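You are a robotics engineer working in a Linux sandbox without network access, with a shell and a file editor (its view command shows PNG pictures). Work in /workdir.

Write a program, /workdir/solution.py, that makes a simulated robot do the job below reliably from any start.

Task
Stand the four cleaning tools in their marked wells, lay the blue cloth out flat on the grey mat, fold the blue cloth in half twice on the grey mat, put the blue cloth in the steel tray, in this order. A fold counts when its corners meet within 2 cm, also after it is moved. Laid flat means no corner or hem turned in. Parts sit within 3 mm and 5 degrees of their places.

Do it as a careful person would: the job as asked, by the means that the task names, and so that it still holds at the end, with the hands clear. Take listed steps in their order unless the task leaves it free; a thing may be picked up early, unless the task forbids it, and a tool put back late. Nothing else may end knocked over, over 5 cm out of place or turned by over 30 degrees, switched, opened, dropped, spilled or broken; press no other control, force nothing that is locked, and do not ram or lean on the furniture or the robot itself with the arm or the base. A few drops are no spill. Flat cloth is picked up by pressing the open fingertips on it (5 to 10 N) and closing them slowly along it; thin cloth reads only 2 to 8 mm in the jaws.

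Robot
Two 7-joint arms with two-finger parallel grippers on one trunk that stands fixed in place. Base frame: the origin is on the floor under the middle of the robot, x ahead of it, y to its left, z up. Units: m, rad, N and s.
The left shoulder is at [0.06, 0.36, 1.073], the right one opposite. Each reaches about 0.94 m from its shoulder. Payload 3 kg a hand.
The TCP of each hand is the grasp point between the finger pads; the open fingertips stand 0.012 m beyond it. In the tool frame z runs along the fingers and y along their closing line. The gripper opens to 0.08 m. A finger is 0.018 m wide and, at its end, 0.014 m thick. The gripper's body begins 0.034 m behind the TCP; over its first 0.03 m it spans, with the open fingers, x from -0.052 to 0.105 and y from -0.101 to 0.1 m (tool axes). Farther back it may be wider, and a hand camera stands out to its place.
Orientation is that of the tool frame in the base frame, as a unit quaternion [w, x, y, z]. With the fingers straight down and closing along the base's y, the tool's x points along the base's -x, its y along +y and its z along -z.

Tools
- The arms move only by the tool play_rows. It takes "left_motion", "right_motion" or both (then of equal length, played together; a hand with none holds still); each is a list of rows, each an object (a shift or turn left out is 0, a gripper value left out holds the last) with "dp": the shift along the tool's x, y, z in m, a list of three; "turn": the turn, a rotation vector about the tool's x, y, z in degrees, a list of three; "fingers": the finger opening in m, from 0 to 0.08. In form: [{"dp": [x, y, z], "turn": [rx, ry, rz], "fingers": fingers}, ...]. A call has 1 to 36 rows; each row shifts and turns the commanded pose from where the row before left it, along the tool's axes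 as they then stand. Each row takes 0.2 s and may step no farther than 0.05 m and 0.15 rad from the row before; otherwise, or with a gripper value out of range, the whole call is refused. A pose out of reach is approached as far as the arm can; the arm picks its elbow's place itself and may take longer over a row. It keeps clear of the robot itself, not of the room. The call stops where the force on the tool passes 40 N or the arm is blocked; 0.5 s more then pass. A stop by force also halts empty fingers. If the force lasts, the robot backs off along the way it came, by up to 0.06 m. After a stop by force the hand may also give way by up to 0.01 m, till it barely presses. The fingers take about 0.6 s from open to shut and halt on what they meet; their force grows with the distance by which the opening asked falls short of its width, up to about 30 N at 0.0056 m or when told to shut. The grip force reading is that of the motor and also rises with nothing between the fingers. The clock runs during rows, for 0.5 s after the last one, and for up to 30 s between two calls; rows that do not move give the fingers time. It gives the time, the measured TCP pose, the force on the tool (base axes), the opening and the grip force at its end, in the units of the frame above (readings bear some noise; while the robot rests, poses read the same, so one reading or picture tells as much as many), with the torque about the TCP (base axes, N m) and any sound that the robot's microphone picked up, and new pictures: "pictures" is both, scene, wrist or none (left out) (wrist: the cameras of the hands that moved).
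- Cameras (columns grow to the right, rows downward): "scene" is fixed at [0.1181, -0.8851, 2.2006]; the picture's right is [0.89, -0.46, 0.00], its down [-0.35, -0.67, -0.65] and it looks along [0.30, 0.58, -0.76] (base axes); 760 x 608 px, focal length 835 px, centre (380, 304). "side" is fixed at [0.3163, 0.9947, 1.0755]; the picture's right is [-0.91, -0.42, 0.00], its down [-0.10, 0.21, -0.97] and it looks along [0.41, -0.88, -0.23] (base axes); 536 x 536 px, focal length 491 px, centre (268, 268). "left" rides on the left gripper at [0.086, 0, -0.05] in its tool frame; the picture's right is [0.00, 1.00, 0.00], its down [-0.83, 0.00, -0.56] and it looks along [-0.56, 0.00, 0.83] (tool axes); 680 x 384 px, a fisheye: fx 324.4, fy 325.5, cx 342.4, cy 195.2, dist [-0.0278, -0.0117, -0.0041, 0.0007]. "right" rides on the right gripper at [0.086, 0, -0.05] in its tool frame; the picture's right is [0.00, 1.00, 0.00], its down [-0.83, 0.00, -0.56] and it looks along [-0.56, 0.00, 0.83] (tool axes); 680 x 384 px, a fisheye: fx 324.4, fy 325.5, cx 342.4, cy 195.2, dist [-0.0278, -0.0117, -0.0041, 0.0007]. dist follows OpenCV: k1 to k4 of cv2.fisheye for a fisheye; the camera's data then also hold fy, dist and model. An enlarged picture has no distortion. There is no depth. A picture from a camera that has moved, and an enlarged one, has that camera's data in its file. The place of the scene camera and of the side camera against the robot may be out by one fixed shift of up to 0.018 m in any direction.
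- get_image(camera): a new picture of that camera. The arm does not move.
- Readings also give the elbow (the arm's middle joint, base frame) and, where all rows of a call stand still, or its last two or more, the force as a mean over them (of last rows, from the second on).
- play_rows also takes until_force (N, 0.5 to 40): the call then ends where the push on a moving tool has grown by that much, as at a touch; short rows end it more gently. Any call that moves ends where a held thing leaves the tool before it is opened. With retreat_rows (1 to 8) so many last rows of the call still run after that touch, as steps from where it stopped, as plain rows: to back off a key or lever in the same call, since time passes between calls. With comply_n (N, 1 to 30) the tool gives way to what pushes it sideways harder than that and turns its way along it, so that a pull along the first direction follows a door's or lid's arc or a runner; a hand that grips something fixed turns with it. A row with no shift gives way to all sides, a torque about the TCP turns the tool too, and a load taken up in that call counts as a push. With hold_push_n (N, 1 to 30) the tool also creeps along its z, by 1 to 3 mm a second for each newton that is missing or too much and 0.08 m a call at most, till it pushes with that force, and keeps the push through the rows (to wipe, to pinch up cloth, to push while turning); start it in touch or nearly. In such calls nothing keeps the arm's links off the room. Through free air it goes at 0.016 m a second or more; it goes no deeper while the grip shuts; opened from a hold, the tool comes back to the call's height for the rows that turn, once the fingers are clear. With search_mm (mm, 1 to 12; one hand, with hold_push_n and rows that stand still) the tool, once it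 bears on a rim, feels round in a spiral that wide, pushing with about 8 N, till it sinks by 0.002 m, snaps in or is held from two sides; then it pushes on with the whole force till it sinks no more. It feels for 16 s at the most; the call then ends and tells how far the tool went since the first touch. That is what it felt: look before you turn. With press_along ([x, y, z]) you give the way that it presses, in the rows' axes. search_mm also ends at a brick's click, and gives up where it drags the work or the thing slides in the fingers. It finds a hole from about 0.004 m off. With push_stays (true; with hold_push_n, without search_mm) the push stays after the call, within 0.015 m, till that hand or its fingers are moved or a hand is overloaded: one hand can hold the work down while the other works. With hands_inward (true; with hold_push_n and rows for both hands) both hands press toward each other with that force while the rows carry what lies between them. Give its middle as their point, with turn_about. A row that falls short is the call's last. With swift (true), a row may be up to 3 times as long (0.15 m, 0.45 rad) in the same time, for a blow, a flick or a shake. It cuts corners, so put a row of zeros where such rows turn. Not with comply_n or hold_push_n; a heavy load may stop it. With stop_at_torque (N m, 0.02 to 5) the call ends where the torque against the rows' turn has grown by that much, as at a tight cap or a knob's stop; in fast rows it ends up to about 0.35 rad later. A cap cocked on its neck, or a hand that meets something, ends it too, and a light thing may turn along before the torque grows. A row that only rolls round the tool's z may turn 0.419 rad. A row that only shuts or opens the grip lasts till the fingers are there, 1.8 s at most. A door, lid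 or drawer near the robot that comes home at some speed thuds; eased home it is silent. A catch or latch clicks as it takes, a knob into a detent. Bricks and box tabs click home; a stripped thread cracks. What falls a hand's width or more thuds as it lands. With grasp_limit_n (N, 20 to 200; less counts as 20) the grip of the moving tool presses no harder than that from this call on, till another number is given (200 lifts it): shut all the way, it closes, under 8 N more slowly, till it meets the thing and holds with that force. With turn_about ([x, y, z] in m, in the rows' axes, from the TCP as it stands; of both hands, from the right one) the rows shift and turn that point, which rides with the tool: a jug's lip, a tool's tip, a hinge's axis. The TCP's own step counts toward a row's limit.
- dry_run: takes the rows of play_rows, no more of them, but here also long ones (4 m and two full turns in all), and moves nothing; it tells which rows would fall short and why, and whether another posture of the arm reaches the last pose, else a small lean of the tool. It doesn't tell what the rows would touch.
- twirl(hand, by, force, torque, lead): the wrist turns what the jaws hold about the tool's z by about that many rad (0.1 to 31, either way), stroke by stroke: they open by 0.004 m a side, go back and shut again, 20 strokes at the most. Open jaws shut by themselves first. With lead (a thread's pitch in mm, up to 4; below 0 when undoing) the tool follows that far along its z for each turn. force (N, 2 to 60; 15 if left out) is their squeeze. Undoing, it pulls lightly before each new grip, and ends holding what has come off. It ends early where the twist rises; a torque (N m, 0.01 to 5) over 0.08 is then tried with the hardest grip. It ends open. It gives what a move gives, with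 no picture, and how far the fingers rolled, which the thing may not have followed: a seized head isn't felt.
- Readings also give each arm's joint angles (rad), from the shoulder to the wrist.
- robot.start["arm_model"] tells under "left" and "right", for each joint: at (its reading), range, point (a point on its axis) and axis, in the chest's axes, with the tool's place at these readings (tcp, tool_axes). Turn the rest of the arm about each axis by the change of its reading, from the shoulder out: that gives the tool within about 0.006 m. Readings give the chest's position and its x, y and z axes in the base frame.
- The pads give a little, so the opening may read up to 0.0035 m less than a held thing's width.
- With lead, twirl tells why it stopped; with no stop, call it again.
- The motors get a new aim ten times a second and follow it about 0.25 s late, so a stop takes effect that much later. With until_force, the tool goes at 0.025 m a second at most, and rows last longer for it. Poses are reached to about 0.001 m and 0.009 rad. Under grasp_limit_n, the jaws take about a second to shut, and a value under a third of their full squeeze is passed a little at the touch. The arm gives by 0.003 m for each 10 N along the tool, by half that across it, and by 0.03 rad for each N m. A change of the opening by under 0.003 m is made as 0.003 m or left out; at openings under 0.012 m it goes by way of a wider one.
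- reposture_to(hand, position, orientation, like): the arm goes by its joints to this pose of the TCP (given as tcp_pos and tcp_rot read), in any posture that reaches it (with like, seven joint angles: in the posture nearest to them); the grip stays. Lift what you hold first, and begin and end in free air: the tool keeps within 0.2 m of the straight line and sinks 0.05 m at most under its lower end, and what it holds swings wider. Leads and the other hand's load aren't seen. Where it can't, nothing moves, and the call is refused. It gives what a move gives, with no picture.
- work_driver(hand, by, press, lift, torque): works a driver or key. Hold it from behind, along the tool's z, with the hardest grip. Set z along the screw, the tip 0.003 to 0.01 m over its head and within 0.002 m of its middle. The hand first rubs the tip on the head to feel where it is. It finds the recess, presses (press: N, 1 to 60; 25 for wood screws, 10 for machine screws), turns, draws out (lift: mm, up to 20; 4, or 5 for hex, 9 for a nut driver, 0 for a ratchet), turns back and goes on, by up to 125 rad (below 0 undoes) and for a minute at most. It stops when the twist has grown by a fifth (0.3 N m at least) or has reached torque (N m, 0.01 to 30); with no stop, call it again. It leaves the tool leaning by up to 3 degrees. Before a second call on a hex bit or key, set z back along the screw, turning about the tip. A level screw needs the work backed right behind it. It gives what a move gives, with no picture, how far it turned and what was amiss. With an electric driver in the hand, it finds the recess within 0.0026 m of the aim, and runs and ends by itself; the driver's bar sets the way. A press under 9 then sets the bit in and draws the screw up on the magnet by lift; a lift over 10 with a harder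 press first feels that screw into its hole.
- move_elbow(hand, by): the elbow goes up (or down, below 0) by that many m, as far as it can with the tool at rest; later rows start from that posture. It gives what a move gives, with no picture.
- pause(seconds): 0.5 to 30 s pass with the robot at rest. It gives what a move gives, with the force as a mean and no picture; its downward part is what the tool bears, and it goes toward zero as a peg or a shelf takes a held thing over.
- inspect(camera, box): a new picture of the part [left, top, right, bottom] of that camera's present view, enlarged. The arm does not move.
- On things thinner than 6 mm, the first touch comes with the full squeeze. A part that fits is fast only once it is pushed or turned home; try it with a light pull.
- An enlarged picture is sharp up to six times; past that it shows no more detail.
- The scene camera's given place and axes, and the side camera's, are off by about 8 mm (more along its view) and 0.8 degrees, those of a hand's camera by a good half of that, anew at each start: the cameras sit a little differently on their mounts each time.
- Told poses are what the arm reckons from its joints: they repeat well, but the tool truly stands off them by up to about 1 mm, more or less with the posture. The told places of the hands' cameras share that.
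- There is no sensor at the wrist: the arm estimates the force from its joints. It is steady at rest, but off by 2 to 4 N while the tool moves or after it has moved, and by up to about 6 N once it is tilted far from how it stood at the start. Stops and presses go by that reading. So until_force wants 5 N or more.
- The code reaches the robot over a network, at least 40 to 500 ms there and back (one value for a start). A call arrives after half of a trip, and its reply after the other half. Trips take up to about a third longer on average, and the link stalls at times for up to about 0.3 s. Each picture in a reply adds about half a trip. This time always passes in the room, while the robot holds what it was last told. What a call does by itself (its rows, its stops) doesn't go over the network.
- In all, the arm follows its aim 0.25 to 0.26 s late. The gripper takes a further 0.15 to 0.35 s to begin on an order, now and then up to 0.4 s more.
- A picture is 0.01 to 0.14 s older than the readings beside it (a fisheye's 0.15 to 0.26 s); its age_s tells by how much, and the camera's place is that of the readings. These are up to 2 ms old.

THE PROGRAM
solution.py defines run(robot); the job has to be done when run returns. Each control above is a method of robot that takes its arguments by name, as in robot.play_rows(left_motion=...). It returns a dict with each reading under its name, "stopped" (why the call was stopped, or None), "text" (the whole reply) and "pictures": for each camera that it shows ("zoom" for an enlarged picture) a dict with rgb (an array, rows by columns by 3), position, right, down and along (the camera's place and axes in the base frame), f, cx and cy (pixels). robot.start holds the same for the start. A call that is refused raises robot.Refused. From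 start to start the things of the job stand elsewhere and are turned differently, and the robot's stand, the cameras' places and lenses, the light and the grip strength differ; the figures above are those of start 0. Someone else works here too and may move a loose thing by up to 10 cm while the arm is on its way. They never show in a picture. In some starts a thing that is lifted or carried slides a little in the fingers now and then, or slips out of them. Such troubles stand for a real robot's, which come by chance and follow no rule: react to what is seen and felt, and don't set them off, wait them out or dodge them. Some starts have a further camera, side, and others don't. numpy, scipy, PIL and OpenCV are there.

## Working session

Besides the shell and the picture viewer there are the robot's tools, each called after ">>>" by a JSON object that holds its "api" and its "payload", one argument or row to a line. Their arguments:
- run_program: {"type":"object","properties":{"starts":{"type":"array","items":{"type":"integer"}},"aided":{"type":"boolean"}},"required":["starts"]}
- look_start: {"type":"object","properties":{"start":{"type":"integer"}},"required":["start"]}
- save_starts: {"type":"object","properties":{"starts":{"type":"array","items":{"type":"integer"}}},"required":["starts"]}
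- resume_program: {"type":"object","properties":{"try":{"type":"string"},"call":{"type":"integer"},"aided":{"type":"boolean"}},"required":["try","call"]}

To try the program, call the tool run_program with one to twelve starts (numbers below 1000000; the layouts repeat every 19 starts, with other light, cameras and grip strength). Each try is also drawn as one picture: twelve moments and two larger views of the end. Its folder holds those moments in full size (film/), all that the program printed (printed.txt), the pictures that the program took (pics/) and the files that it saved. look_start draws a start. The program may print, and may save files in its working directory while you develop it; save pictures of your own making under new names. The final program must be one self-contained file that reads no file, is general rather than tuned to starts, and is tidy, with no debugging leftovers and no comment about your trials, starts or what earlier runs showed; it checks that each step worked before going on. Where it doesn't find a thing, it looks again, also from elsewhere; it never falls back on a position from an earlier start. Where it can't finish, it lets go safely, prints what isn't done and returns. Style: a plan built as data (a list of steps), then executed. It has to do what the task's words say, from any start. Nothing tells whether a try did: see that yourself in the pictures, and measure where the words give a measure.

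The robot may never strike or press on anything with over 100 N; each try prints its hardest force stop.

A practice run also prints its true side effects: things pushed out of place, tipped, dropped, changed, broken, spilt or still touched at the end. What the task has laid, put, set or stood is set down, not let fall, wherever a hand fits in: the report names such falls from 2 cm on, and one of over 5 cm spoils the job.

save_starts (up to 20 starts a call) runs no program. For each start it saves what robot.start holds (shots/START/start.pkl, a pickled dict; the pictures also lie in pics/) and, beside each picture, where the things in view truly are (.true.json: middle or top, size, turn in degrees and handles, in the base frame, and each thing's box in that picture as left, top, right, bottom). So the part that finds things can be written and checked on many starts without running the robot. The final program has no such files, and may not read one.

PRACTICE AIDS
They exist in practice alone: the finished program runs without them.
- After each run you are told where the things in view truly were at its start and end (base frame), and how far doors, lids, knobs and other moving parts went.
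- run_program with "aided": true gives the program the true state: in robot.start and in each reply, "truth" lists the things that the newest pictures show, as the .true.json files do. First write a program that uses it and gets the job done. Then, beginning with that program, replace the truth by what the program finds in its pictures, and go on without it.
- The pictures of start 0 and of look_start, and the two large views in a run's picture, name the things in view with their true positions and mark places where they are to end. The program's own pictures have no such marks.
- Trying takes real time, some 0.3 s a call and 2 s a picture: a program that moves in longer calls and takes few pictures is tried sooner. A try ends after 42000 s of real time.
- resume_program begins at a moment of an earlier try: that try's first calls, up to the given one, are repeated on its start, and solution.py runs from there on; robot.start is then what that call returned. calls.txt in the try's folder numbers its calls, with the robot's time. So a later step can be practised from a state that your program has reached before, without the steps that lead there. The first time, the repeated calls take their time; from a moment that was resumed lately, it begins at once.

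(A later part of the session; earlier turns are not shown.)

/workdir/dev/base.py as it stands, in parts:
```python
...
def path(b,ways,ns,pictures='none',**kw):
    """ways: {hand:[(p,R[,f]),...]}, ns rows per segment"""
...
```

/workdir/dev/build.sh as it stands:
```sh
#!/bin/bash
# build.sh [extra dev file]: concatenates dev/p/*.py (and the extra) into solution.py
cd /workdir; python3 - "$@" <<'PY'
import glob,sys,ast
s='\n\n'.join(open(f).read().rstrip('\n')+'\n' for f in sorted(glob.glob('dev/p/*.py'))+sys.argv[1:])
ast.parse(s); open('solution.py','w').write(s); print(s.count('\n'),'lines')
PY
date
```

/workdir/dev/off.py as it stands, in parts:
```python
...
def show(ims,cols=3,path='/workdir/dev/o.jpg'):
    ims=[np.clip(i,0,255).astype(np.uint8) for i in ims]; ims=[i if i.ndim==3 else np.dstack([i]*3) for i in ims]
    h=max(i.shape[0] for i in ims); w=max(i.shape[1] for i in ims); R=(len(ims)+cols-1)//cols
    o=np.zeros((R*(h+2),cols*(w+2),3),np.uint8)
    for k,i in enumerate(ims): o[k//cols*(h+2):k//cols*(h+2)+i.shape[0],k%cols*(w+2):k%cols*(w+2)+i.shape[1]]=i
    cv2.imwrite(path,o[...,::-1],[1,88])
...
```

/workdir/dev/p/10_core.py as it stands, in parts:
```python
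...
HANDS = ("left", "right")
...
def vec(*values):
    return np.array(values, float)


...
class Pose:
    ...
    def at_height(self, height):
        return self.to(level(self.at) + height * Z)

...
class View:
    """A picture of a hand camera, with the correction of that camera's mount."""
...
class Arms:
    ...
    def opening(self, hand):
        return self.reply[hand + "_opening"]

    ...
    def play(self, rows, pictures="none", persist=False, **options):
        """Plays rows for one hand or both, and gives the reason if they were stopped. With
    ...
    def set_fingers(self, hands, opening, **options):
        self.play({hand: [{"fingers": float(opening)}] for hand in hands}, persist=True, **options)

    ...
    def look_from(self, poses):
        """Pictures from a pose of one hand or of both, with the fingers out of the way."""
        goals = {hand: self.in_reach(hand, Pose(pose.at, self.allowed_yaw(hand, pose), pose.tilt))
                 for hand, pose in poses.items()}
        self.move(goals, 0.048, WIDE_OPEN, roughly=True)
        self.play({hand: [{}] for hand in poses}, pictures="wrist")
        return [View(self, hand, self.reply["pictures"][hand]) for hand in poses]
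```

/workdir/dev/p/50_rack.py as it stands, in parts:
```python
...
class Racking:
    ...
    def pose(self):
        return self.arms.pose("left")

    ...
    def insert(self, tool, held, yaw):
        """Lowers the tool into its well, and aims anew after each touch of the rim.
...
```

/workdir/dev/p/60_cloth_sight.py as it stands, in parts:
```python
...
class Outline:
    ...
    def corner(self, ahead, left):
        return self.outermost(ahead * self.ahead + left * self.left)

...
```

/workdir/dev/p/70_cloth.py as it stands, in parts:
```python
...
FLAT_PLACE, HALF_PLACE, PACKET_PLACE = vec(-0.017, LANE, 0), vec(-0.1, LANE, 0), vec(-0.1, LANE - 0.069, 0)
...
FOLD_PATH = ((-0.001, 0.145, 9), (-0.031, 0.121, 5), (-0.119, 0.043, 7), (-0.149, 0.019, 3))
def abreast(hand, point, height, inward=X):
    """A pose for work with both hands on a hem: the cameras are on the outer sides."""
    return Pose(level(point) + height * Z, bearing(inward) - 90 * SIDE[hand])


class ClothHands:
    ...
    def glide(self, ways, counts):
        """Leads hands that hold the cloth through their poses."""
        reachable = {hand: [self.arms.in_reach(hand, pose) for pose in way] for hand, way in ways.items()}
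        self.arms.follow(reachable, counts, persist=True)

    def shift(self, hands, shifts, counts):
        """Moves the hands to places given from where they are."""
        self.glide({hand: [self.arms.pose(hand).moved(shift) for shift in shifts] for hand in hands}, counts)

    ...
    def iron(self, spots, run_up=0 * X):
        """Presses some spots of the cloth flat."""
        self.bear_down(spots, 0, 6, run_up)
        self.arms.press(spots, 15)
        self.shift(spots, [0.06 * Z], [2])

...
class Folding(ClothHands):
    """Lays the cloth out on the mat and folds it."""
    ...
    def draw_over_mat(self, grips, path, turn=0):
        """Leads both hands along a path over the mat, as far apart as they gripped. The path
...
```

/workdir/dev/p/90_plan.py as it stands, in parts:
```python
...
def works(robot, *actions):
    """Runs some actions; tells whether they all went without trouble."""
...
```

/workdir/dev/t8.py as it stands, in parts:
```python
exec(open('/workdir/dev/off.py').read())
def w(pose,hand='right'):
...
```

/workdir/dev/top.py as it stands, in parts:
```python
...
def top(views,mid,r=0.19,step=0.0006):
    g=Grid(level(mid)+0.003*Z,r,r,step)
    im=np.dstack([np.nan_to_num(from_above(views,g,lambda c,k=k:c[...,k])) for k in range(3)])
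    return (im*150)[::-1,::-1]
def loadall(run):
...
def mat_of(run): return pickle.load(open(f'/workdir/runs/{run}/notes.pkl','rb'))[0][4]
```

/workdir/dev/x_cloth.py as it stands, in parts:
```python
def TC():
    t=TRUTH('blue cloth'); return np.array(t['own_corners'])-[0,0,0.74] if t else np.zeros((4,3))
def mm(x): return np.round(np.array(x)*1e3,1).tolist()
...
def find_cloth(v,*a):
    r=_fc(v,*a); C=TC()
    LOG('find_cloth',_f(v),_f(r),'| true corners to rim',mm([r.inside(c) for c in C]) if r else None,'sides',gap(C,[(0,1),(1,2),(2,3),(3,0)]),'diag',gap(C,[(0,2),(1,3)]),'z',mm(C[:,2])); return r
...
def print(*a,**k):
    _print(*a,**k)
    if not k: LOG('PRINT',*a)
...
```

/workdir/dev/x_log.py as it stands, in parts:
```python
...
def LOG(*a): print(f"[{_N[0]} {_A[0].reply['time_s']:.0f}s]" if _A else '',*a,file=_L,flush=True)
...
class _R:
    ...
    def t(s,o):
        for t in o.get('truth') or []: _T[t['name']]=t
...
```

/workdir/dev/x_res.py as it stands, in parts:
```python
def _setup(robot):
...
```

```bash
cd /workdir/dev; cat > /tmp/v.py <<'E'
import sys; sys.path.insert(0,'/workdir/dev')
from top import *
ims=[]
for spec in sys.argv[2:]:
    run,ns=spec.split(':'); V=loadall(run); m=mat_of(run)
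    for n in map(int,ns.split(',')):
        im=np.ascontiguousarray(np.clip(top(V[n],m+vec(-0.03,-0.04,0),0.19,0.0008),0,255).astype(np.uint8)); cv2.putText(im,f'{run} {n}',(5,15),0,0.5,(255,255,0)); ims.append(im)
show(ims,int(sys.argv[1]))
E
python3 /tmp/v.py 3 053_start57:150,160,174 053_start68:154,164,180 053_start49:138,148,164
```

```text
(no output)
```

View /workdir/dev/o.jpg

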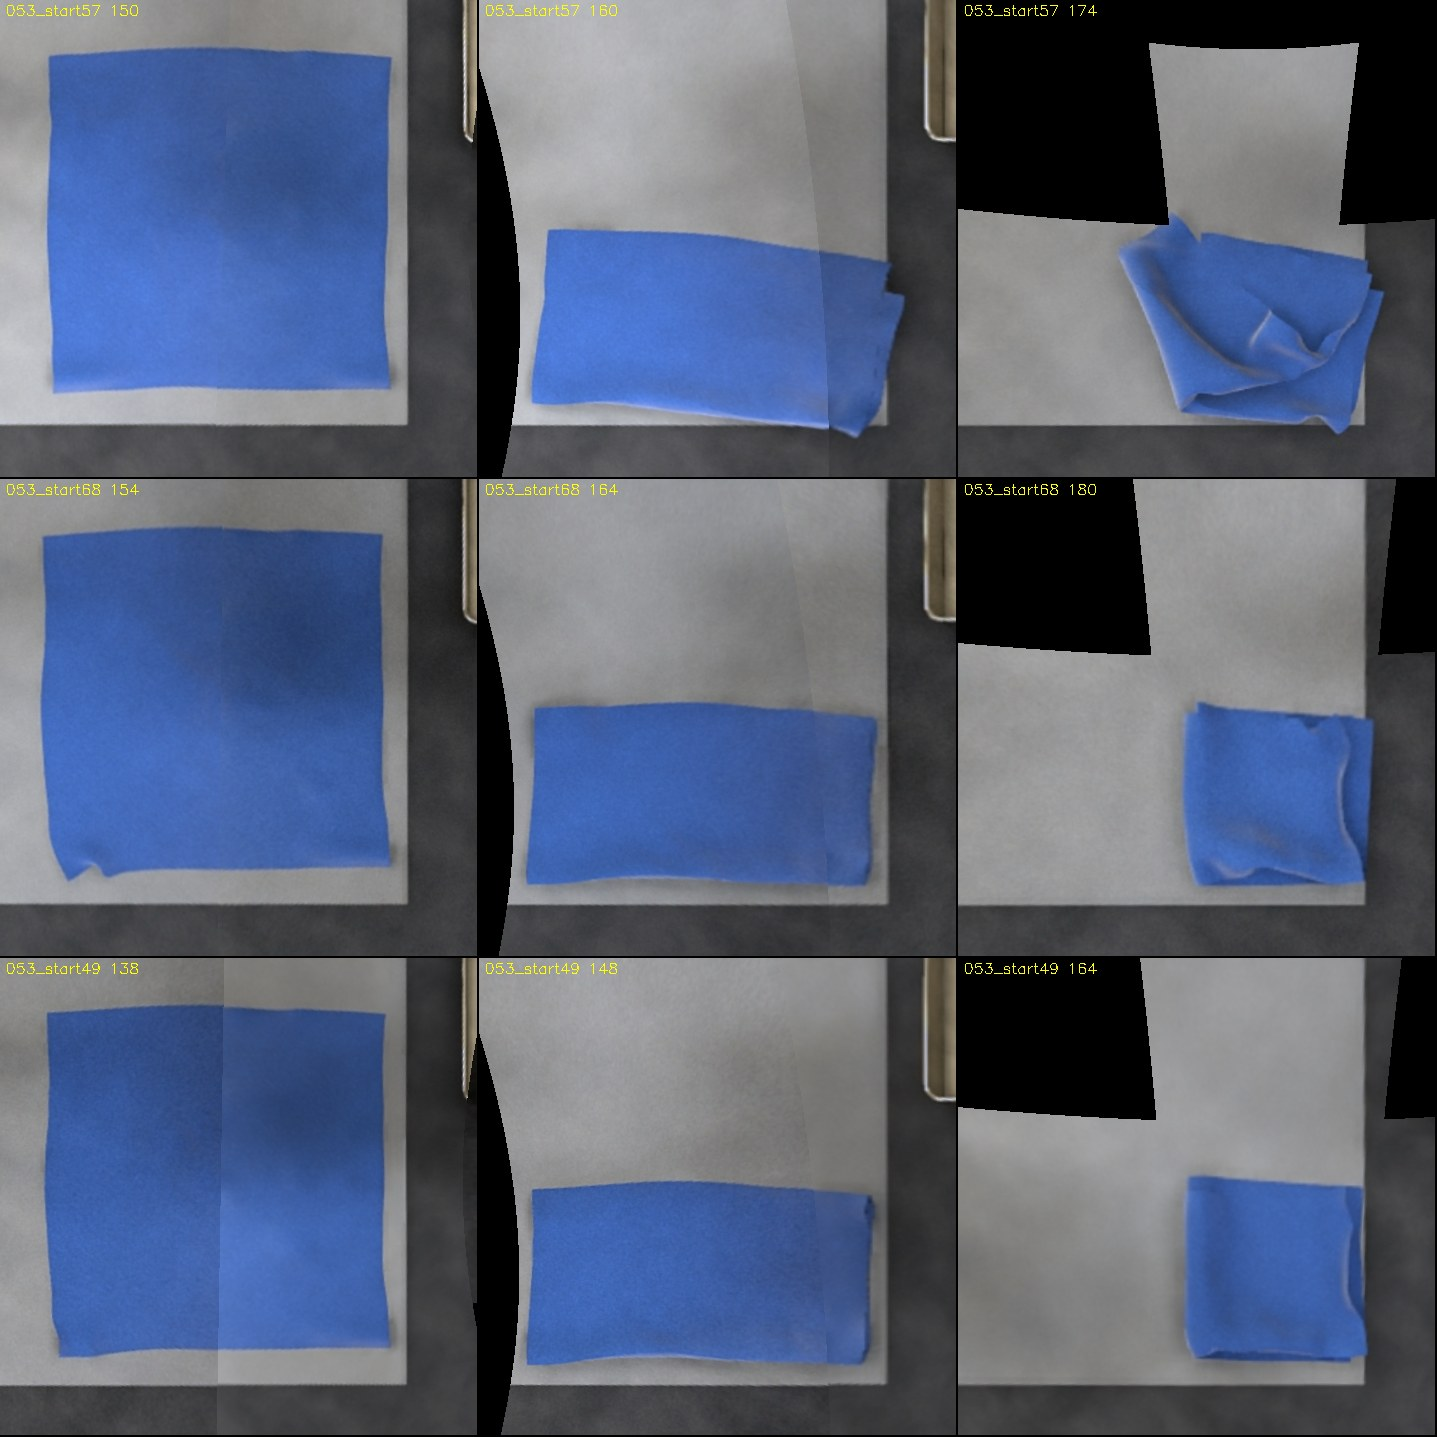

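```bash
cd /workdir; cat dev/mkres.py dev/x_res.py dev/x_pk.py dev/x_pin.py dev/pin.sh dev/x_lay.py dev/lay3.py
```

```text
import pickle,sys,numpy as np
run,call=sys.argv[1],int(sys.argv[2])
V=[v for v in pickle.load(open(f'runs/{run}/views.pkl','rb')) if v['n']<=call]; v=V[-1]
try: mat=pickle.load(open(f'runs/{run}/notes.pkl','rb'))[0][4]
except Exception: mat=np.array(v['truth']['grey mat'].get('top'))*[1,1,0]
yaw={h:[w['yaw'] for w in V if w['hand']==h][-1] for h in('left','right')}
open('dev/x_res.py','w').write(f'''def _setup(robot):
    arms, scene = Arms(robot), Scene()
    arms.mount={{h:np.array(m) for h,m in { {h:m.tolist() for h,m in v['mount'].items()} }.items()}}
    arms.grey={{h:np.array(m,'f4') for h,m in { {h:m.tolist() for h,m in v['grey'].items()} }.items()}}
    arms.bench_height={float(v['bench'])}
    scene.mat=vec(*{mat.tolist()}); scene.leaflet=np.array([[2.,2,2]]); scene.wells={{TOOLS[0]:vec(2,2,0)}}
    arms.yaw={ {h:float(y) for h,y in yaw.items()} }
    return arms,scene
''')
def _setup(robot):
    arms, scene = Arms(robot), Scene()
    arms.mount={h:np.array(m) for h,m in {'left': [-0.0034039153930653142, 0.004586084704242487, 0.0032208615605985435, -0.11346659456658494, 0.361571372232611, 0.043340856166594395], 'right': [-0.003637373821249538, 0.001240677211509587, 0.0017712150485251254, 0.3469371534274037, 0.07810081292702287, 0.2884552191823419]}.items()}
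    arms.grey={h:np.array(m,'f4') for h,m in {'left': [134.45703125, 131.3271484375, 115.23193359375], 'right': [164.98439025878906, 153.85107421875, 133.0302734375]}.items()}
    arms.bench_height=0.7393391538644876
    scene.mat=vec(*[0.6686747034937561, 0.11490014469222971, 0.0]); scene.leaflet=np.array([[2.,2,2]]); scene.wells={TOOLS[0]:vec(2,2,0)}
    arms.yaw={'left': -89.9190165795415, 'right': 0.3490087452896695}
    return arms,scene
def _run(robot):
    arms,scene=_setup(robot); s=Stowing(arms,scene)
    arms.yaw={'left':-45,'right':0}
    scene.cloth=find_cloth([View(arms,'right',arms.reply['pictures']['right'])],scene.mat+PACKET_PLACE,.2,.2); s.note('packet',scene.cloth)
    works(robot,s.iron_open_corner,s.check_packet,s.slide_to_edge,s.check_at_edge,s.put_in_tray,s.see_in_tray,s.settle_in_tray)
GRIP=(0.012,0.014)
def _rel(s,tag):
    a=s.arms; V=[View(a,h,a.reply['pictures'][h]) for h in HANDS]
    C=TC(); out={}
    for h in HANDS:
        p=a.pose(h); c=min(C,key=lambda c:np.linalg.norm(c-p.at)); inward=heading(p.yaw+90*SIDE[h]); d=c-p.at
        out[h]=mm([d@inward,d@np.cross(Z,inward)*SIDE[h],d[2]])+[round(a.opening(h)*1e3,1),round(p.at[2]*1e3,1),p.tilt[:2].round(2).tolist(),np.round(a.reply[h+'_force'],1).tolist()]
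    LOG('REL',tag,out)
def _run(robot):
    arms,scene=_setup(robot); self=Folding(arms,scene)
    V=[View(arms,h,arms.reply['pictures'][h]) for h in HANDS]
    ends,inward=find_cloth(V,(arms.pose('left').at+arms.pose('right').at)/2,.26,.26).near_hem(); along=np.cross(Z,inward)
    grips={hand: abreast(hand, ends[hand] + GRIP[0] * inward - GRIP[1] * SIDE[hand] * along, 0, inward) for hand in HANDS}
    trial(self,grips,inward)
def closing(self,grips,widths,force=8,draw=0*X):
    rows = {hand: [{"fingers": float(after), "dp": (grip.axes.T @ draw * (before - after) / 2 + 0.00002 * (-1) ** k * X).tolist()}
                   for k, (before, after) in enumerate(zip(widths, widths[1:]))] for hand, grip in grips.items()}
    self.arms.play(rows, pictures='wrist', persist=True, hold_push_n=force); _rel(self,widths[-1])
def trial(self,grips,inward):
    self.bear_down(grips,PINCH,8)
    closing(self,grips,[PINCH, *np.arange(PINCH - 0.004, 0.0035, -0.004), 0, 0, 0, 0])
#!/bin/bash
# pin.sh grip inset opening pause [yaw]
cat > /tmp/x_v.py <<E
GRIP=($1,$2)
def trial(self,grips,inward):
    grips={h:Pose(g.at,g.yaw-SIDE[h]*${5:-0}) for h,g in grips.items()}
    self.bear_down(grips,$3,8); w=[$3]
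    for x in np.arange($3-0.004,0.0035,-0.004): w+=[x]*(1+$4*(x>0.015))
    closing(self,grips,w+[0,0,0,0])
E
dev/build.sh dev/x_log.py dev/x_cloth.py dev/x_res.py dev/x_pin.py /tmp/x_v.py | tail -1
_rows=[]
def _rel(s,tag):
    a=s.arms; a.play({h:[{}] for h in HANDS},pictures='wrist',persist=True); [View(a,h,a.reply['pictures'][h]) for h in HANDS]
    C=TC(); out={}
    for h in HANDS:
        p=a.pose(h); c=min(C,key=lambda c:np.linalg.norm(c-p.at)); inward=heading(p.yaw+90*SIDE[h]); d=c-p.at
        out[h]=mm([d@inward,d@np.cross(Z,inward)*SIDE[h],d[2]])+[round(a.opening(h)*1e3,1)]
    LOG('REL',tag,out); _rows[-1][tag]=out; _rows[-1][tag+'_n']=_N[0]
_p2=ClothHands.pinch
def _pinch2(s,g,*a,**k): _p2(s,g,*a,**k); _rel(s,'pinch')
ClothHands.pinch=_pinch2
_ir=Folding.iron
def _iron(s,*a): _rows[-1]['free']=TC()-s.scene.mat; _ir(s,*a)
Folding.iron=_iron
def _run(robot):
    arms, scene = Arms(robot), Scene(); f=Folding(arms,scene)
    survey(arms,scene); set_right_camera(arms,scene)
    for k in range(1):
        _rows.append({})
        if not works(robot,f.lay_out,f.check_flat): works(robot,f.recover)
        _rows[-1].update(ironed=TC()-scene.mat,rim=scene.cloth.rim,n=_N[0]); pickle.dump(_rows,open('lay.pkl','wb'))
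import pickle,glob,sys,numpy as np
for d in sorted(sum([glob.glob(f'runs/{r}_start*') for r in sys.argv[1].split(',')],[])):
    try: R=pickle.load(open(d+'/lay.pkl','rb'))
    except Exception: print(d,'none'); continue
    for r in R:
        if 'ironed' not in r: print(d[5:],'--'); continue
        C=r['ironed']*1e3; F=r['free']*1e3
        s=[np.linalg.norm(C[a]-C[b]) for a,b in((0,1),(2,3),(1,2),(3,0))]
        print(d[5:],r.get('v'),r.get('n'),'x',C[:,0].round().astype(int).tolist(),'y',C[:,1].round().astype(int).tolist(),'sides',np.round(s).astype(int).tolist(),'z',F[:,2].round().astype(int).tolist(),C[:,2].round().astype(int).tolist(),
          ' '.join(f"({p[0]:.0f},{p[1]:.0f},{p[2]:.0f}|{p[3]:.0f})" for p in r['pinch'].values()),'TUCK' if min(s[:2])<258 else '','EAR' if C[:,2].max()>7 else '')
```

```bash
cd /workdir; python3 dev/mkres.py 053_start57 156; cat > dev/x_rel.py <<'E'
def snap(a,tag):
    a.play({h:[{}] for h in HANDS},pictures='wrist',persist=True); [View(a,h,a.reply['pictures'][h]) for h in HANDS]
    LOG(tag,{h:(mm(a.pose(h).at-M),round(a.opening(h)*1e3,1),np.round(a.reply[h+'_force'],1).tolist()) for h in HANDS},mm(TC()-M))
def _run(robot):
    global M
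    arms,scene=_setup(robot); s=Folding(arms,scene); M=scene.mat
    snap(arms,'down')
    arms.set_fingers(HANDS,0.05); snap(arms,'open')
    s.shift(HANDS,[0.004*Z,vec(-0.045,0,0.004)],[1,4]); snap(arms,'back')
    s.shift(HANDS,[0.03*Z],[2]); snap(arms,'up')
    s.shift(HANDS,[0.096*Z],[3]); snap(arms,'high')
    works(robot,s.check_half)
E
dev/build.sh dev/x_log.py dev/x_cloth.py dev/x_res.py dev/x_rel.py
```

```text
1774 lines
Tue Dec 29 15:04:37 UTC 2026
```

>>> {"api": "resume_program", "payload": {
  "try": "053_start57",
  "call": 156,
  "aided": true
}}

```text
start 57: the program ran to its end; ended at 311 s after 11 calls; force stops 0; side effects: none; picture: runs/054_start57/film.png
truly, at the start (base frame, m): dust blower middle [0.562, 0.526, 0.797], turned 94.0 degrees; dropper bottle middle [0.863, 0.533, 0.785], turned 16.0 degrees; swab tube middle [0.635, 0.5, 0.789], turned -106.0 degrees; lens brush middle [0.76, 0.489, 0.791], turned -67.0 degrees; blue cloth middle [0.635, -0.203, 0.746], its own corners [[0.568, -0.313, 0.741], [0.723, -0.351, 0.741], [0.626, -0.121, 0.749], [0.561, -0.05, 0.741]], 51% lying open; grey mat top [0.718, 0.165, 0.742], turned -90.0 degrees; steel tray top [0.863, -0.16, 0.744], turned -90.0 degrees; steel tray middle [0.863, -0.16, 0.752], turned -90.0 degrees
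truly, at the end (base frame, m): dust blower middle [0.826, 0.396, 0.803], turned 93.0 degrees; dropper bottle middle [0.751, 0.395, 0.791], turned 151.0 degrees; swab tube middle [0.684, 0.395, 0.795], turned -106.0 degrees; lens brush middle [0.622, 0.395, 0.798], turned 29.0 degrees; blue cloth middle [0.612, 0.127, 0.744], its own corners [[0.641, -0.025, 0.745], [0.666, -0.014, 0.743], [0.694, 0.26, 0.743], [0.688, 0.245, 0.743]], 54% lying open; grey mat top [0.718, 0.165, 0.742], turned -90.0 degrees; steel tray top [0.863, -0.16, 0.744], turned -90.0 degrees; steel tray middle [0.863, -0.16, 0.752], turned -90.0 degrees
END gap 289.9
```

```bash
cd /workdir; cat runs/054_start57/log.txt | cut -c1-420; ls runs/054_start57/pics | grep png; python3 - <<'E'
import cv2,glob,numpy as np
F=sorted(glob.glob('/workdir/runs/054_start57/pics/*_right.png'))[-6:]
ims=[cv2.imread(f) for f in F]; print(F)
while len(ims)<6: ims.append(ims[0]*0)
cv2.imwrite('/workdir/dev/o.jpg',np.vstack([np.hstack(ims[i:i+2]) for i in (0,2,4)]))
E
```

```text
[1 299s] down {'left': ([-148.5, 94.3, 20.1], 2.0, [1.1, 0.0, -0.2]), 'right': ([-149.3, -145.9, 19.7], 2.0, [0.6, 1.1, 0.9])} [[-75.8, -189.6, 4.0], [-36.8, -173.6, 3.0], [-23.8, 102.4, 3.0], [-29.8, 86.4, 4.0]]
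[3 302s] open {'left': ([-148.6, 94.3, 19.6], 49.6, [0.8, 0.4, -0.4]), 'right': ([-149.4, -146.0, 19.4], 50.0, [-0.8, 1.7, -0.7])} [[-55.8, -185.6, 6.0], [-18.8, -165.6, 3.0], [-24.8, 105.4, 3.0], [-29.8, 87.4, 4.0]]
[5 304s] back {'left': ([-193.3, 94.1, 23.6], 49.6, [0.1, -0.4, 1.1]), 'right': ([-194.9, -146.3, 23.0], 50.0, [0.5, 2.2, -0.8])} [[-76.8, -190.6, 6.0], [-51.8, -179.6, 3.0], [-23.8, 94.4, 3.0], [-29.8, 79.4, 3.0]]
[7 306s] up {'left': ([-193.6, 94.4, 53.4], 49.6, [0.1, -0.2, 0.8]), 'right': ([-194.4, -146.0, 52.8], 50.0, [0.6, 1.5, 1.0])} [[-76.8, -190.6, 5.0], [-51.8, -179.6, 3.0], [-23.8, 94.4, 3.0], [-29.8, 79.4, 3.0]]
[9 309s] high {'left': ([-192.4, 94.6, 149.7], 49.6, [0.0, 0.0, -0.4]), 'right': ([-194.1, -145.8, 149.4], 50.0, [-0.2, 2.0, 0.0])} [[-76.8, -190.6, 5.0], [-51.8, -179.6, 3.0], [-23.8, 94.4, 3.0], [-29.8, 79.4, 3.0]]
[11 311s] find_cloth (V11, V11) O(mid [0.6145 0.124 ] turn -6.0 size [148.4, 291.5] area 0.515 whole True) | true corners to rim [-1.4, -0.7, 0.1, 6.6] sides [27.4, 275.4, 16.2, 274.1] diag [289.9, 259.9] z [5.0, 3.0, 3.0, 3.0]
[11 311s] NOTE (half) | true [[641.0, -25.0, 5.0], [666.0, -14.0, 3.0], [694.0, 260.0, 3.0], [688.0, 245.0, 3.0]]
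[11 311s] PRINT END gap 289.9
192_left.png
192_right.png
194_left.png
194_right.png
196_left.png
196_right.png
198_left.png
198_right.png
201_left.png
201_right.png
203_left.png
203_right.png
['/workdir/runs/054_start57/pics/192_right.png', '/workdir/runs/054_start57/pics/194_right.png', '/workdir/runs/054_start57/pics/196_right.png', '/workdir/runs/054_start57/pics/198_right.png', '/workdir/runs/054_start57/pics/201_right.png', '/workdir/runs/054_start57/pics/203_right.png']
```

View /workdir/dev/o.jpg

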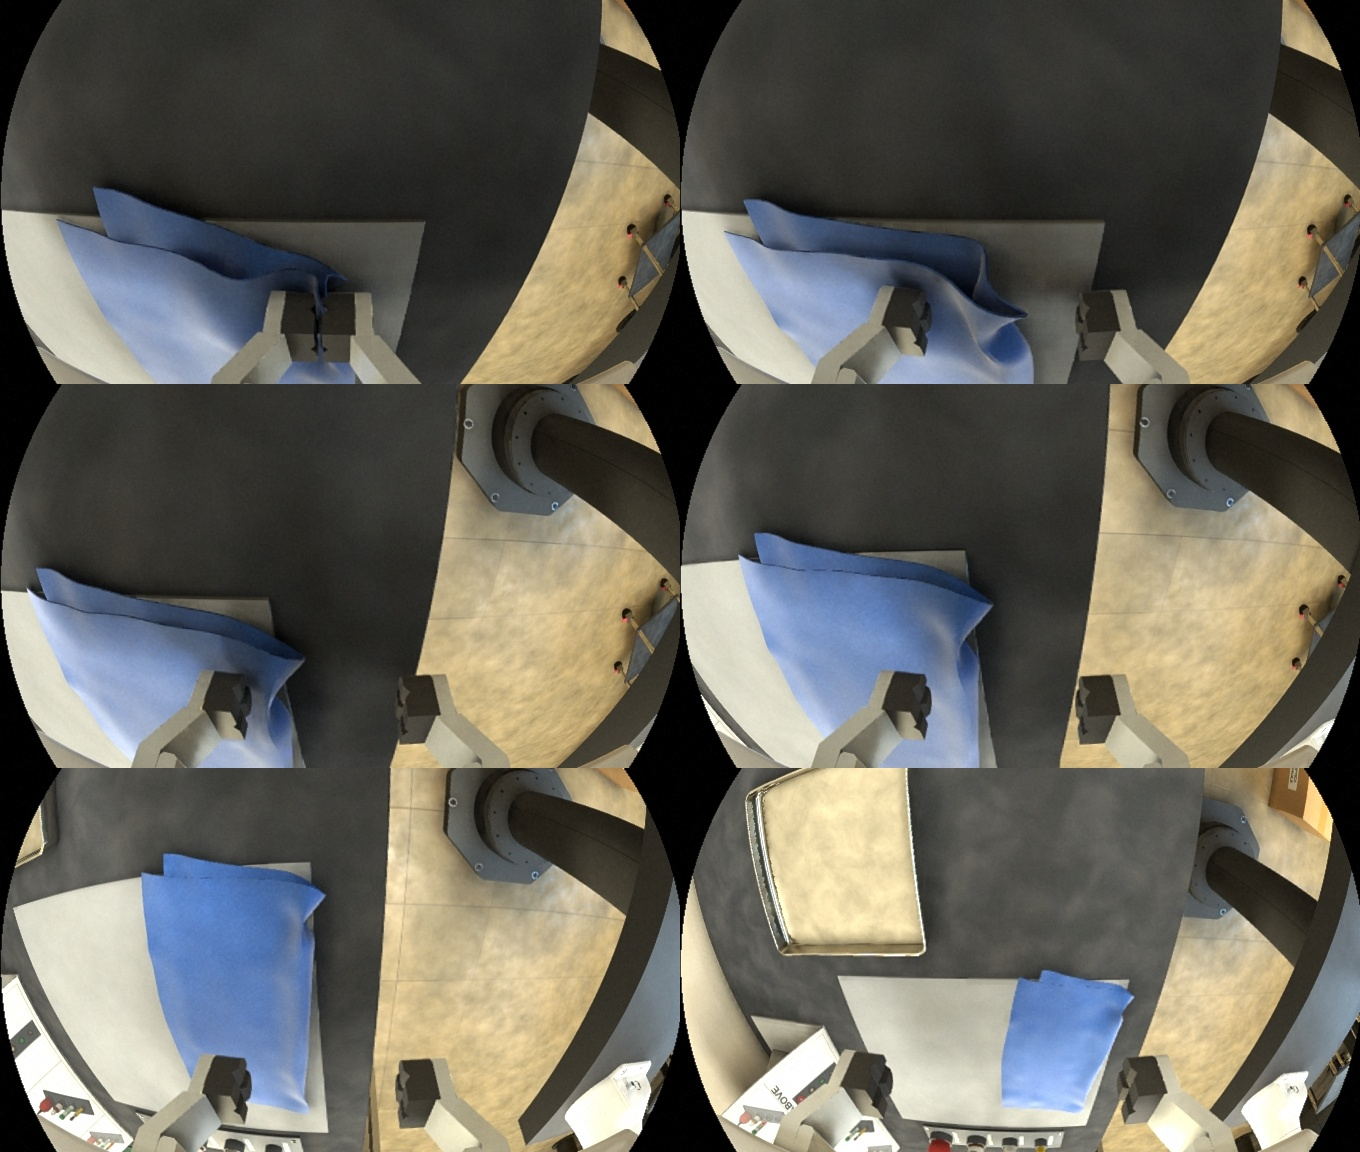

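```bash
cd /workdir; cat > dev/x_rel.py <<'E'
def snap(a,tag):
    a.play({h:[{}] for h in HANDS},pictures='wrist',persist=True); [View(a,h,a.reply['pictures'][h]) for h in HANDS]
    LOG(tag,{h:(mm(a.pose(h).at-M),round(a.opening(h)*1e3,1),np.round(a.reply[h+'_force'],1).tolist()) for h in HANDS},mm(TC()-M))
def _run(robot):
    global M
    arms,scene=_setup(robot); s=Folding(arms,scene); M=scene.mat
    snap(arms,'pinched'); grips={h:arms.pose(h) for h in HANDS}
    s.glide({hand: [grip.at_height(0.05)] for hand, grip in grips.items()}, [3]); snap(arms,'50')
    s.glide({hand: [grip.at_height(0.15)] for hand, grip in grips.items()}, [6]); snap(arms,'150')
    s.draw_over_mat(grips,FOLD_PATH); snap(arms,'down')
E
dev/build.sh dev/x_log.py dev/x_cloth.py dev/x_res.py dev/x_rel.py; for s in 57 58 59 60 61 62 63 64 65 49 68 125; do grep -A2 "===== fold the cloth in half$" runs/053_start$s/log.txt | cut -c1-110 | tr '\n' ' '; echo; done
```

```text
1772 lines
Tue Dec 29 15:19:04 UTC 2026
[150 277s] ===== fold the cloth in half [154 290s]    pinched [(0.002, np.float64(0.0146)), (0.002, np.float64(0.0156))] [160 306s] find_cloth (V160, V160) O(mid [0.6154 0.1237] turn -5.8 size [149.1, 291.3] area 0.516 whole True)  
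[132 249s] ===== fold the cloth in half [136 259s]    pinched [(0.0019, np.float64(0.0156)), (0.0019, np.float64(0.0154))] [142 274s] find_cloth (V142, V142) O(mid [0.5786 0.1862] turn -0.6 size [146.9, 276.7] area 0.491 whole False) 
[134 249s] ===== fold the cloth in half [138 264s]    pinched [(0.0018, np.float64(0.0152)), (0.0018, np.float64(0.0159))] [144 280s] find_cloth (V144, V144) O(mid [0.6295 0.0395] turn -0.8 size [147.4, 277.2] area 0.496 whole True)  
[131 288s] ===== fold the cloth in half [135 295s]    STOP stopped in row 9 (right hand): the held thing left the tool; the commanded pose is now the  [136 301s]    pinched [(0.0021, np.float64(0.0157)), (0.0021, np.float64(0.0151))] 
[133 289s] ===== fold the cloth in half [137 308s]    pinched [(0.0022, np.float64(0.0155)), (0.0021, np.float64(0.0158))] [143 326s] find_cloth (V143, V143) O(mid [0.6252 0.0389] turn -0.2 size [146.0, 277.3] area 0.492 whole True)  
[147 293s] ===== fold the cloth in half [151 308s]    pinched [(0.0022, np.float64(0.0152)), (0.0022, np.float64(0.0156))] [157 324s] find_cloth (V157, V157) O(mid [0.4756 0.0903] turn -0.2 size [145.3, 280.4] area 0.496 whole False) 
[149 292s] ===== fold the cloth in half [153 306s]    pinched [(0.0021, np.float64(0.0159)), (0.0021, np.float64(0.0164))] [159 321s] find_cloth (V159, V159) O(mid [0.6769 0.088 ] turn -0.6 size [146.7, 276.6] area 0.494 whole True)  
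[138 256s] ===== fold the cloth in half [142 261s]    STOP stopped in row 9 (right hand): the held thing left the tool; the commanded pose is now the  [143 267s]    pinched [(0.0019, np.float64(0.015)), (0.0019, np.float64(0.015))] 
[130 274s] ===== fold the cloth in half [134 286s]    pinched [(0.0019, np.float64(0.0155)), (0.0019, np.float64(0.0153))] [140 304s] find_cloth (V140, V140) O(mid [0.5289 0.0377] turn -0.6 size [146.9, 275.8] area 0.490 whole True)  
[138 284s] ===== fold the cloth in half [142 300s]    pinched [(0.0022, np.float64(0.017)), (0.0022, np.float64(0.0163))] [148 316s] find_cloth (V148, V148) O(mid [0.5775 0.0884] turn 0.0 size [147.2, 277.6] area 0.495 whole True) | 
[154 320s] ===== fold the cloth in half [158 334s]    pinched [(0.0021, np.float64(0.016)), (0.0023, np.float64(0.0161))] [164 350s] find_cloth (V164, V164) O(mid [0.5771 0.0876] turn -0.4 size [145.8, 279.4] area 0.497 whole True)  
[138 254s] ===== fold the cloth in half [142 265s]    pinched [(0.0021, np.float64(0.0165)), (0.0023, np.float64(0.0157))] [148 281s] find_cloth (V148, V148) O(mid [0.5765 0.0884] turn 0.6 size [144.7, 278.8] area 0.493 whole True) | 
```

>>> {"api": "resume_program", "payload": {
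  "try": "053_start57",
  "call": 154,
  "aided": true
}}

```text
start 57: the program ran to its end; ended at 302 s after 7 calls; force stops 0; side effects: ck cloth is still touched; picture: runs/055_start57/film.png
truly, at the start (base frame, m): dust blower middle [0.562, 0.526, 0.797], turned 94.0 degrees; dropper bottle middle [0.863, 0.533, 0.785], turned 16.0 degrees; swab tube middle [0.635, 0.5, 0.789], turned -106.0 degrees; lens brush middle [0.76, 0.489, 0.791], turned -67.0 degrees; blue cloth middle [0.635, -0.203, 0.746], its own corners [[0.568, -0.313, 0.741], [0.723, -0.351, 0.741], [0.626, -0.121, 0.749], [0.561, -0.05, 0.741]], 51% lying open; grey mat top [0.718, 0.165, 0.742], turned -90.0 degrees; steel tray top [0.863, -0.16, 0.744], turned -90.0 degrees; steel tray middle [0.863, -0.16, 0.752], turned -90.0 degrees
truly, at the end (base frame, m): dust blower middle [0.826, 0.396, 0.803], turned 93.0 degrees; dropper bottle middle [0.751, 0.395, 0.791], turned 151.0 degrees; swab tube middle [0.684, 0.395, 0.795], turned -106.0 degrees; lens brush middle [0.622, 0.395, 0.798], turned 29.0 degrees; blue cloth middle [0.62, 0.13, 0.745], its own corners [[0.643, -0.025, 0.744], [0.684, -0.007, 0.743], [0.694, 0.269, 0.743], [0.687, 0.253, 0.744]], 51% lying open; grey mat top [0.718, 0.165, 0.742], turned -90.0 degrees; steel tray top [0.863, -0.16, 0.744], turned -90.0 degrees; steel tray middle [0.863, -0.16, 0.752], turned -90.0 degrees
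END gap 298.4
```

```bash
cd /workdir; cat runs/055_start57/log.txt | cut -c1-420; cat > dev/six.py <<'E'
import cv2,glob,numpy as np,sys
F=sorted(glob.glob(f'/workdir/runs/{sys.argv[1]}/pics/*_*t.png'))[-int(sys.argv[2]):]
ims=[cv2.imread(f) for f in F]; print([f.split('/')[-1] for f in F])
if len(ims)%2: ims.append(ims[0]*0)
cv2.imwrite('/workdir/dev/o.jpg',np.vstack([np.hstack(ims[i:i+2]) for i in range(0,len(ims),2)]))
E
python3 dev/six.py 055_start57 8
```

```text
[1 291s] pinched {'left': ([-19.9, 95.4, 14.5], 2.0, [0.5, -0.9, 8.6]), 'right': ([-21.7, -144.3, 15.5], 2.0, [0.7, 2.2, 7.8])} [[-110.8, -175.6, 3.0], [97.2, -166.6, 3.0], [99.2, 110.4, 3.0], [-136.8, 98.4, 3.0]]
[3 293s] 50 {'left': ([-20.4, 95.1, 45.8], 2.0, [-0.5, -0.1, -0.3]), 'right': ([-22.9, -145.1, 45.7], 2.0, [-0.9, 2.0, -0.4])} [[-118.8, -173.6, 3.0], [87.2, -167.6, 3.0], [93.2, 108.4, 3.0], [-131.8, 100.4, 3.0]]
[5 296s] 150 {'left': ([-19.6, 96.2, 150.3], 2.0, [-0.2, 0.9, 0.1]), 'right': ([-21.9, -143.0, 149.7], 2.0, [-0.5, 1.4, -0.5])} [[-16.8, -174.6, 38.0], [-17.8, -162.6, 18.0], [-10.8, 109.4, 15.0], [-12.8, 100.4, 17.0]]
[7 302s] down {'left': ([-148.7, 94.3, 19.1], 2.0, [-0.4, -1.0, 1.3]), 'right': ([-149.3, -147.9, 21.0], 2.2, [-0.4, 1.3, 2.3])} [[-74.8, -190.6, 4.0], [-33.8, -172.6, 3.0], [-23.8, 103.4, 3.0], [-30.8, 87.4, 4.0]]
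[7 302s] PRINT END gap 298.4
['190_left.png', '190_right.png', '192_left.png', '192_right.png', '194_left.png', '194_right.png', '196_left.png', '196_right.png']
```

View /workdir/dev/o.jpg

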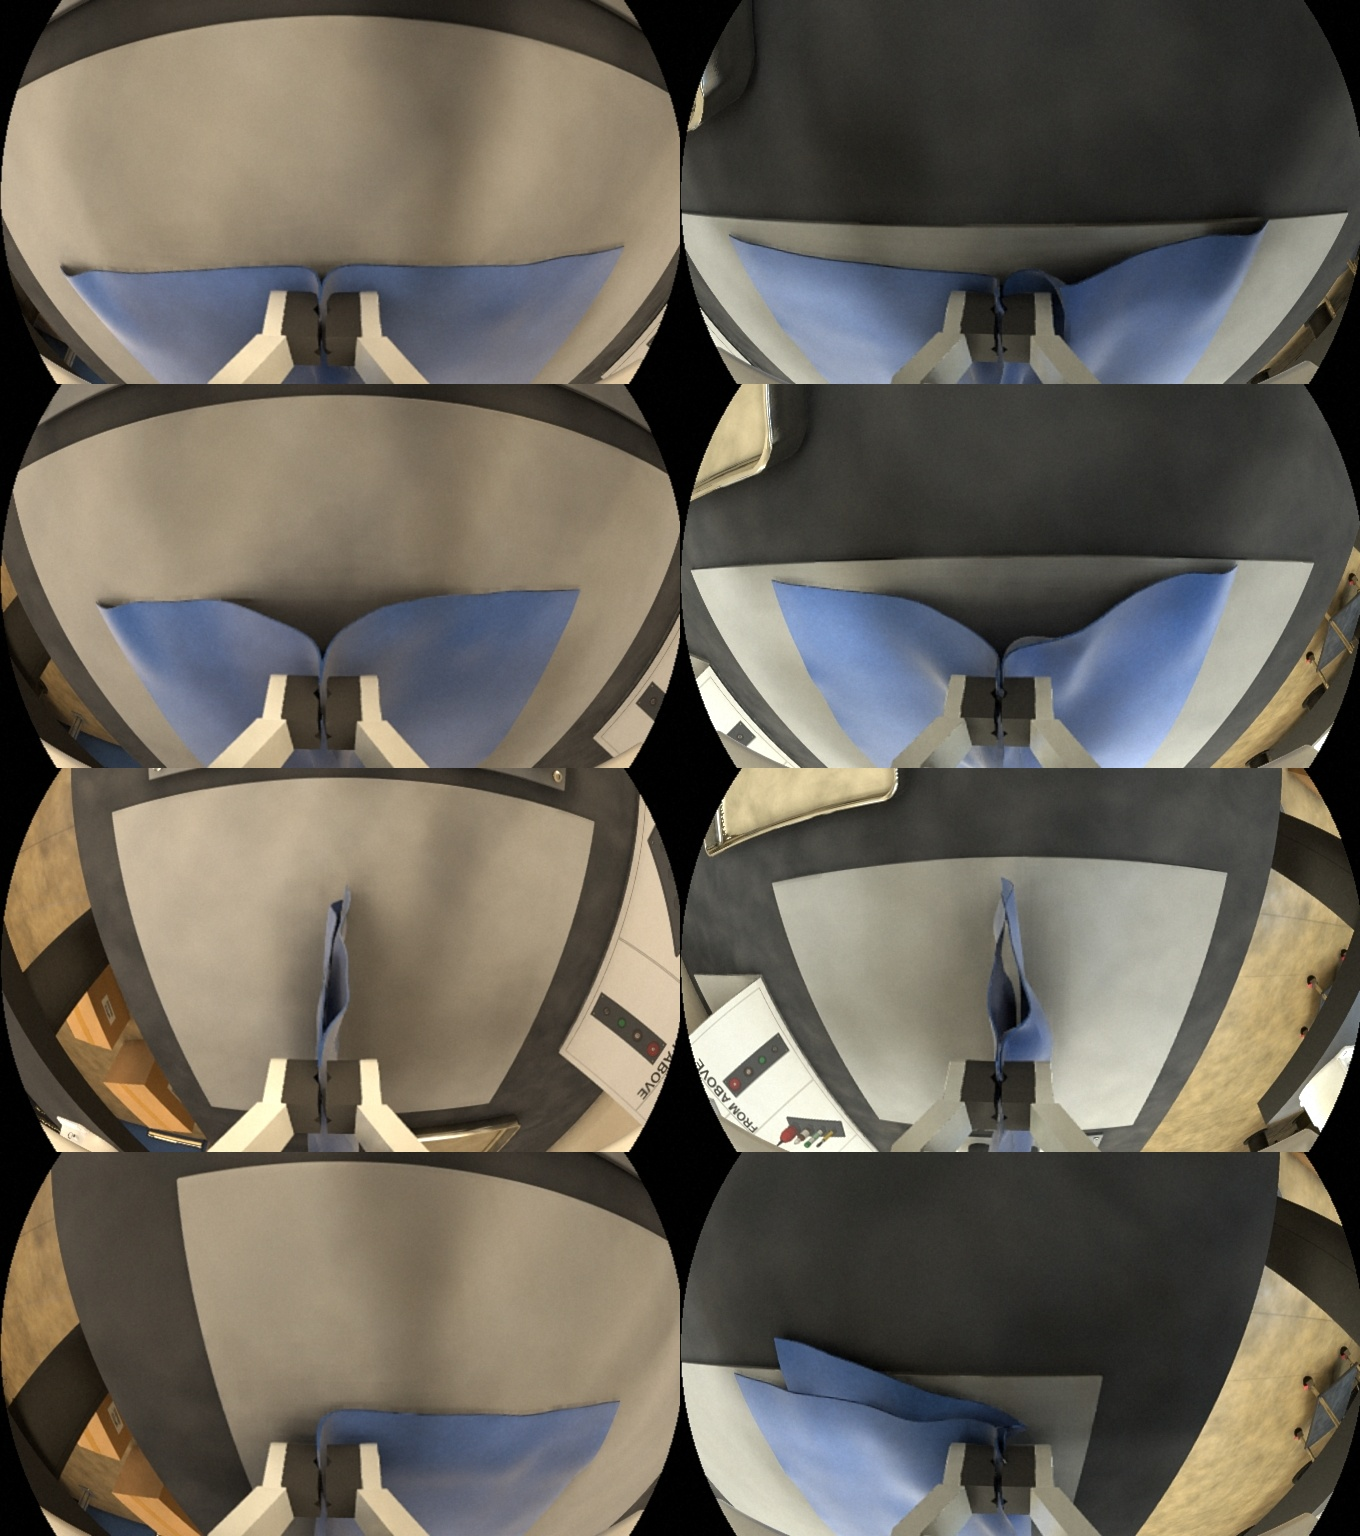

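```bash
cd /workdir; python3 dev/mkres.py 053_start68 154; cat > dev/x_k.py <<'E'
def snap(s,tag,h='left'):
    a=s.arms; c=M+vec(-0.15,0.10,0)
    a.look_from({h:abreast(h,c,0.075)})
    LOG(tag,mm(TC()-M))
def _run(robot):
    global M
    arms,scene=_setup(robot); s=Folding(arms,scene); M=scene.mat
    cloth=scene.cloth=find_cloth([View(arms,h,arms.reply['pictures'][h]) for h in HANDS],M+FLAT_PLACE,.26,.26)
    trial(s,cloth)
E
cat > /tmp/x_v.py <<'E'
def trial(s,cloth):
    snap(s,'before'); c=cloth.corner(-1,1)
    for d in (0.024,0.039,0.009):
        s.iron({'left':abreast('left',c+0.014*cloth.ahead-d*cloth.left,0)}); snap(s,d)
E
dev/build.sh dev/x_log.py dev/x_cloth.py dev/x_res.py dev/x_k.py /tmp/x_v.py; grep -n "pinched\|hem\|find_cloth\|=====" runs/053_start68/log.txt | cut -c1-250 | head -24
```

```text
1777 lines
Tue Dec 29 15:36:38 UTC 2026
1:[0 0s] ===== find the mat and the wells
2:[14 31s] ===== stand the four tools in their wells
6:[101 197s] ===== set the right camera by the mat
7:[111 220s] ===== lay the cloth out flat on the mat
8:[114 228s] find_cloth (V114) O(mid [ 0.5623 -0.2113] turn -2.9 size [168.3, 305.6] area 0.507 whole True) | true corners to rim [0.5, -0.7, 31.8, -2.0] sides [158.8, 251.5, 96.5, 264.3] diag [205.6, 342.1] z [1.0, 1.0, 6.0, 3.0]
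9:[114 228s]    hem [[-1.3, 1.8, 3.0], [-1.1, 1.4, 1.0]]
10:[130 260s] find_cloth (V130, V130) O(mid [ 0.5792 -0.2197] turn 2.1 size [211.0, 309.0] area 0.689 whole True) | true corners to rim [-0.0, -0.3, 31.4, -1.2] sides [161.6, 248.6, 161.0, 267.2] diag [256.3, 345.2] z [1.0, 1.0, 1.0, 1.0]
11:[130 260s]    hem [[-2.1, 0.2, 1.0], [-1.0, 0.8, 1.0]]
12:[136 283s]    pinched [(0.0021, np.float64(0.014)), (0.0021, np.float64(0.0139))]
13:[145 305s] find_cloth (V145, V145) O(mid [0.6507 0.0952] turn 1.1 size [280.9, 276.3] area 0.959 whole True) | true corners to rim [-3.9, -1.1, -1.3, -0.8] sides [263.1, 272.0, 269.9, 262.5] diag [382.1, 372.4] z [3.0, 3.0, 3.0, 16.0]
14:[154 320s] find_cloth (V154, V154) O(mid [0.6511 0.0954] turn 1.5 size [280.2, 276.6] area 0.960 whole True) | true corners to rim [-1.6, -1.5, -1.4, -0.3] sides [267.1, 273.0, 273.8, 260.2] diag [384.8, 374.4] z [3.0, 3.0, 3.0, 8.0]
16:[154 320s] ===== fold the cloth in half
17:[158 334s]    pinched [(0.0021, np.float64(0.016)), (0.0023, np.float64(0.0161))]
18:[164 350s] find_cloth (V164, V164) O(mid [0.5771 0.0876] turn -0.4 size [145.8, 279.4] area 0.497 whole True) | true corners to rim [-3.2, -1.0, -1.8, 7.2] sides [2.4, 274.1, 13.0, 264.0] diag [276.1, 262.0] z [6.0, 7.0, 12.0, 8.0]
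20:[164 350s] ===== fold the cloth in half again
21:[168 361s]    pinched [(0.0034, np.float64(0.0162))]
22:[170 365s] find_cloth (V170) O(mid [ 0.572  -0.0186] turn 0.0 size [136.8, 60.8] area 0.103 whole False) | true corners to rim [-3.7, 0.6, -95.2, -89.2] sides [4.5, 176.2, 15.5, 168.9] diag [179.8, 165.2] z [7.0, 7.0, 94.0, 81.0]
23:[178 383s] find_cloth (V178) O(mid [0.5756 0.0116] turn -2.1 size [148.6, 152.7] area 0.270 whole False) | true corners to rim [-2.1, 0.2, -0.1, 6.1] sides [5.1, 19.1, 35.9, 23.9] diag [15.6, 20.1] z [4.0, 5.0, 3.0, 21.0]
24:[180 386s] find_cloth (V178, V180) O(mid [0.5753 0.0101] turn -1.4 size [146.4, 152.3] area 0.268 whole True) | true corners to rim [-0.8, 2.5, 1.0, 4.5] sides [5.1, 19.1, 35.9, 23.9] diag [15.6, 20.1] z [4.0, 5.0, 3.0, 21.0]
26:[180 386s] ===== press the corners together
27:[189 406s] find_cloth (V189) O(mid [0.5763 0.0109] turn -1.5 size [148.7, 152.4] area 0.270 whole False) | true corners to rim [-1.3, 0.7, 0.4, 4.7] sides [3.7, 19.1, 31.8, 18.5] diag [16.5, 15.6] z [3.0, 4.0, 3.0, 16.0]
28:[191 408s] find_cloth (V189, V191) O(mid [0.5744 0.0106] turn -2.1 size [146.3, 151.8] area 0.268 whole True) | true corners to rim [-0.1, 2.3, 1.0, 2.5] sides [3.7, 19.1, 31.8, 18.5] diag [16.5, 15.6] z [3.0, 4.0, 3.0, 16.0]
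30:[191 408s] ===== slide the cloth to the bench's edge
32:[201 433s] find_cloth (V201) O(mid [ 0.5919 -0.3566] turn 33.7 size [154.2, 145.6] area 0.273 whole True) | true corners to rim [-1.8, 1.4, -1.2, 0.8] sides [4.6, 18.8, 33.1, 20.4] diag [15.9, 16.9] z [-2.0, 0.0, -4.0, 14.0]
```

>>> {"api": "resume_program", "payload": {
  "try": "053_start68",
  "call": 154,
  "aided": true
}}

```text
start 68: the program ran to its end; ended at 359 s after 26 calls; force stops 0; side effects: none; picture: runs/056_start68/film.png
truly, at the start (base frame, m): dust blower middle [0.499, 0.408, 0.797], turned 115.0 degrees; dropper bottle middle [0.567, 0.418, 0.785], turned 75.0 degrees; swab tube middle [0.844, 0.401, 0.789], turned -60.0 degrees; lens brush middle [0.719, 0.486, 0.791], turned -106.0 degrees; blue cloth middle [0.551, -0.213, 0.746], its own corners [[0.476, -0.318, 0.741], [0.627, -0.367, 0.741], [0.552, -0.127, 0.746], [0.489, -0.054, 0.743]], 51% lying open; grey mat top [0.668, 0.115, 0.742], turned -90.0 degrees; steel tray top [0.813, -0.21, 0.744], turned -90.0 degrees; steel tray middle [0.813, -0.21, 0.752], turned -90.0 degrees; thumb nut middle [0.668, 0.648, 0.746], turned 90.0 degrees
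truly, at the end (base frame, m): dust blower middle [0.775, 0.345, 0.803], turned 108.0 degrees; dropper bottle middle [0.701, 0.345, 0.791], turned -120.0 degrees; swab tube middle [0.635, 0.345, 0.795], turned -60.0 degrees; lens brush middle [0.571, 0.345, 0.798], turned -104.0 degrees; blue cloth middle [0.651, 0.095, 0.743], its own corners [[0.518, -0.047, 0.743], [0.785, -0.04, 0.743], [0.782, 0.233, 0.743], [0.509, 0.213, 0.75]], 98% lying open; grey mat top [0.668, 0.115, 0.742], turned -90.0 degrees; steel tray top [0.813, -0.21, 0.744], turned -90.0 degrees; steel tray middle [0.813, -0.21, 0.752], turned -90.0 degrees; leaflet middle [0.985, 0.222, 0.873], turned -93.0 degrees
END gap 384.8
```

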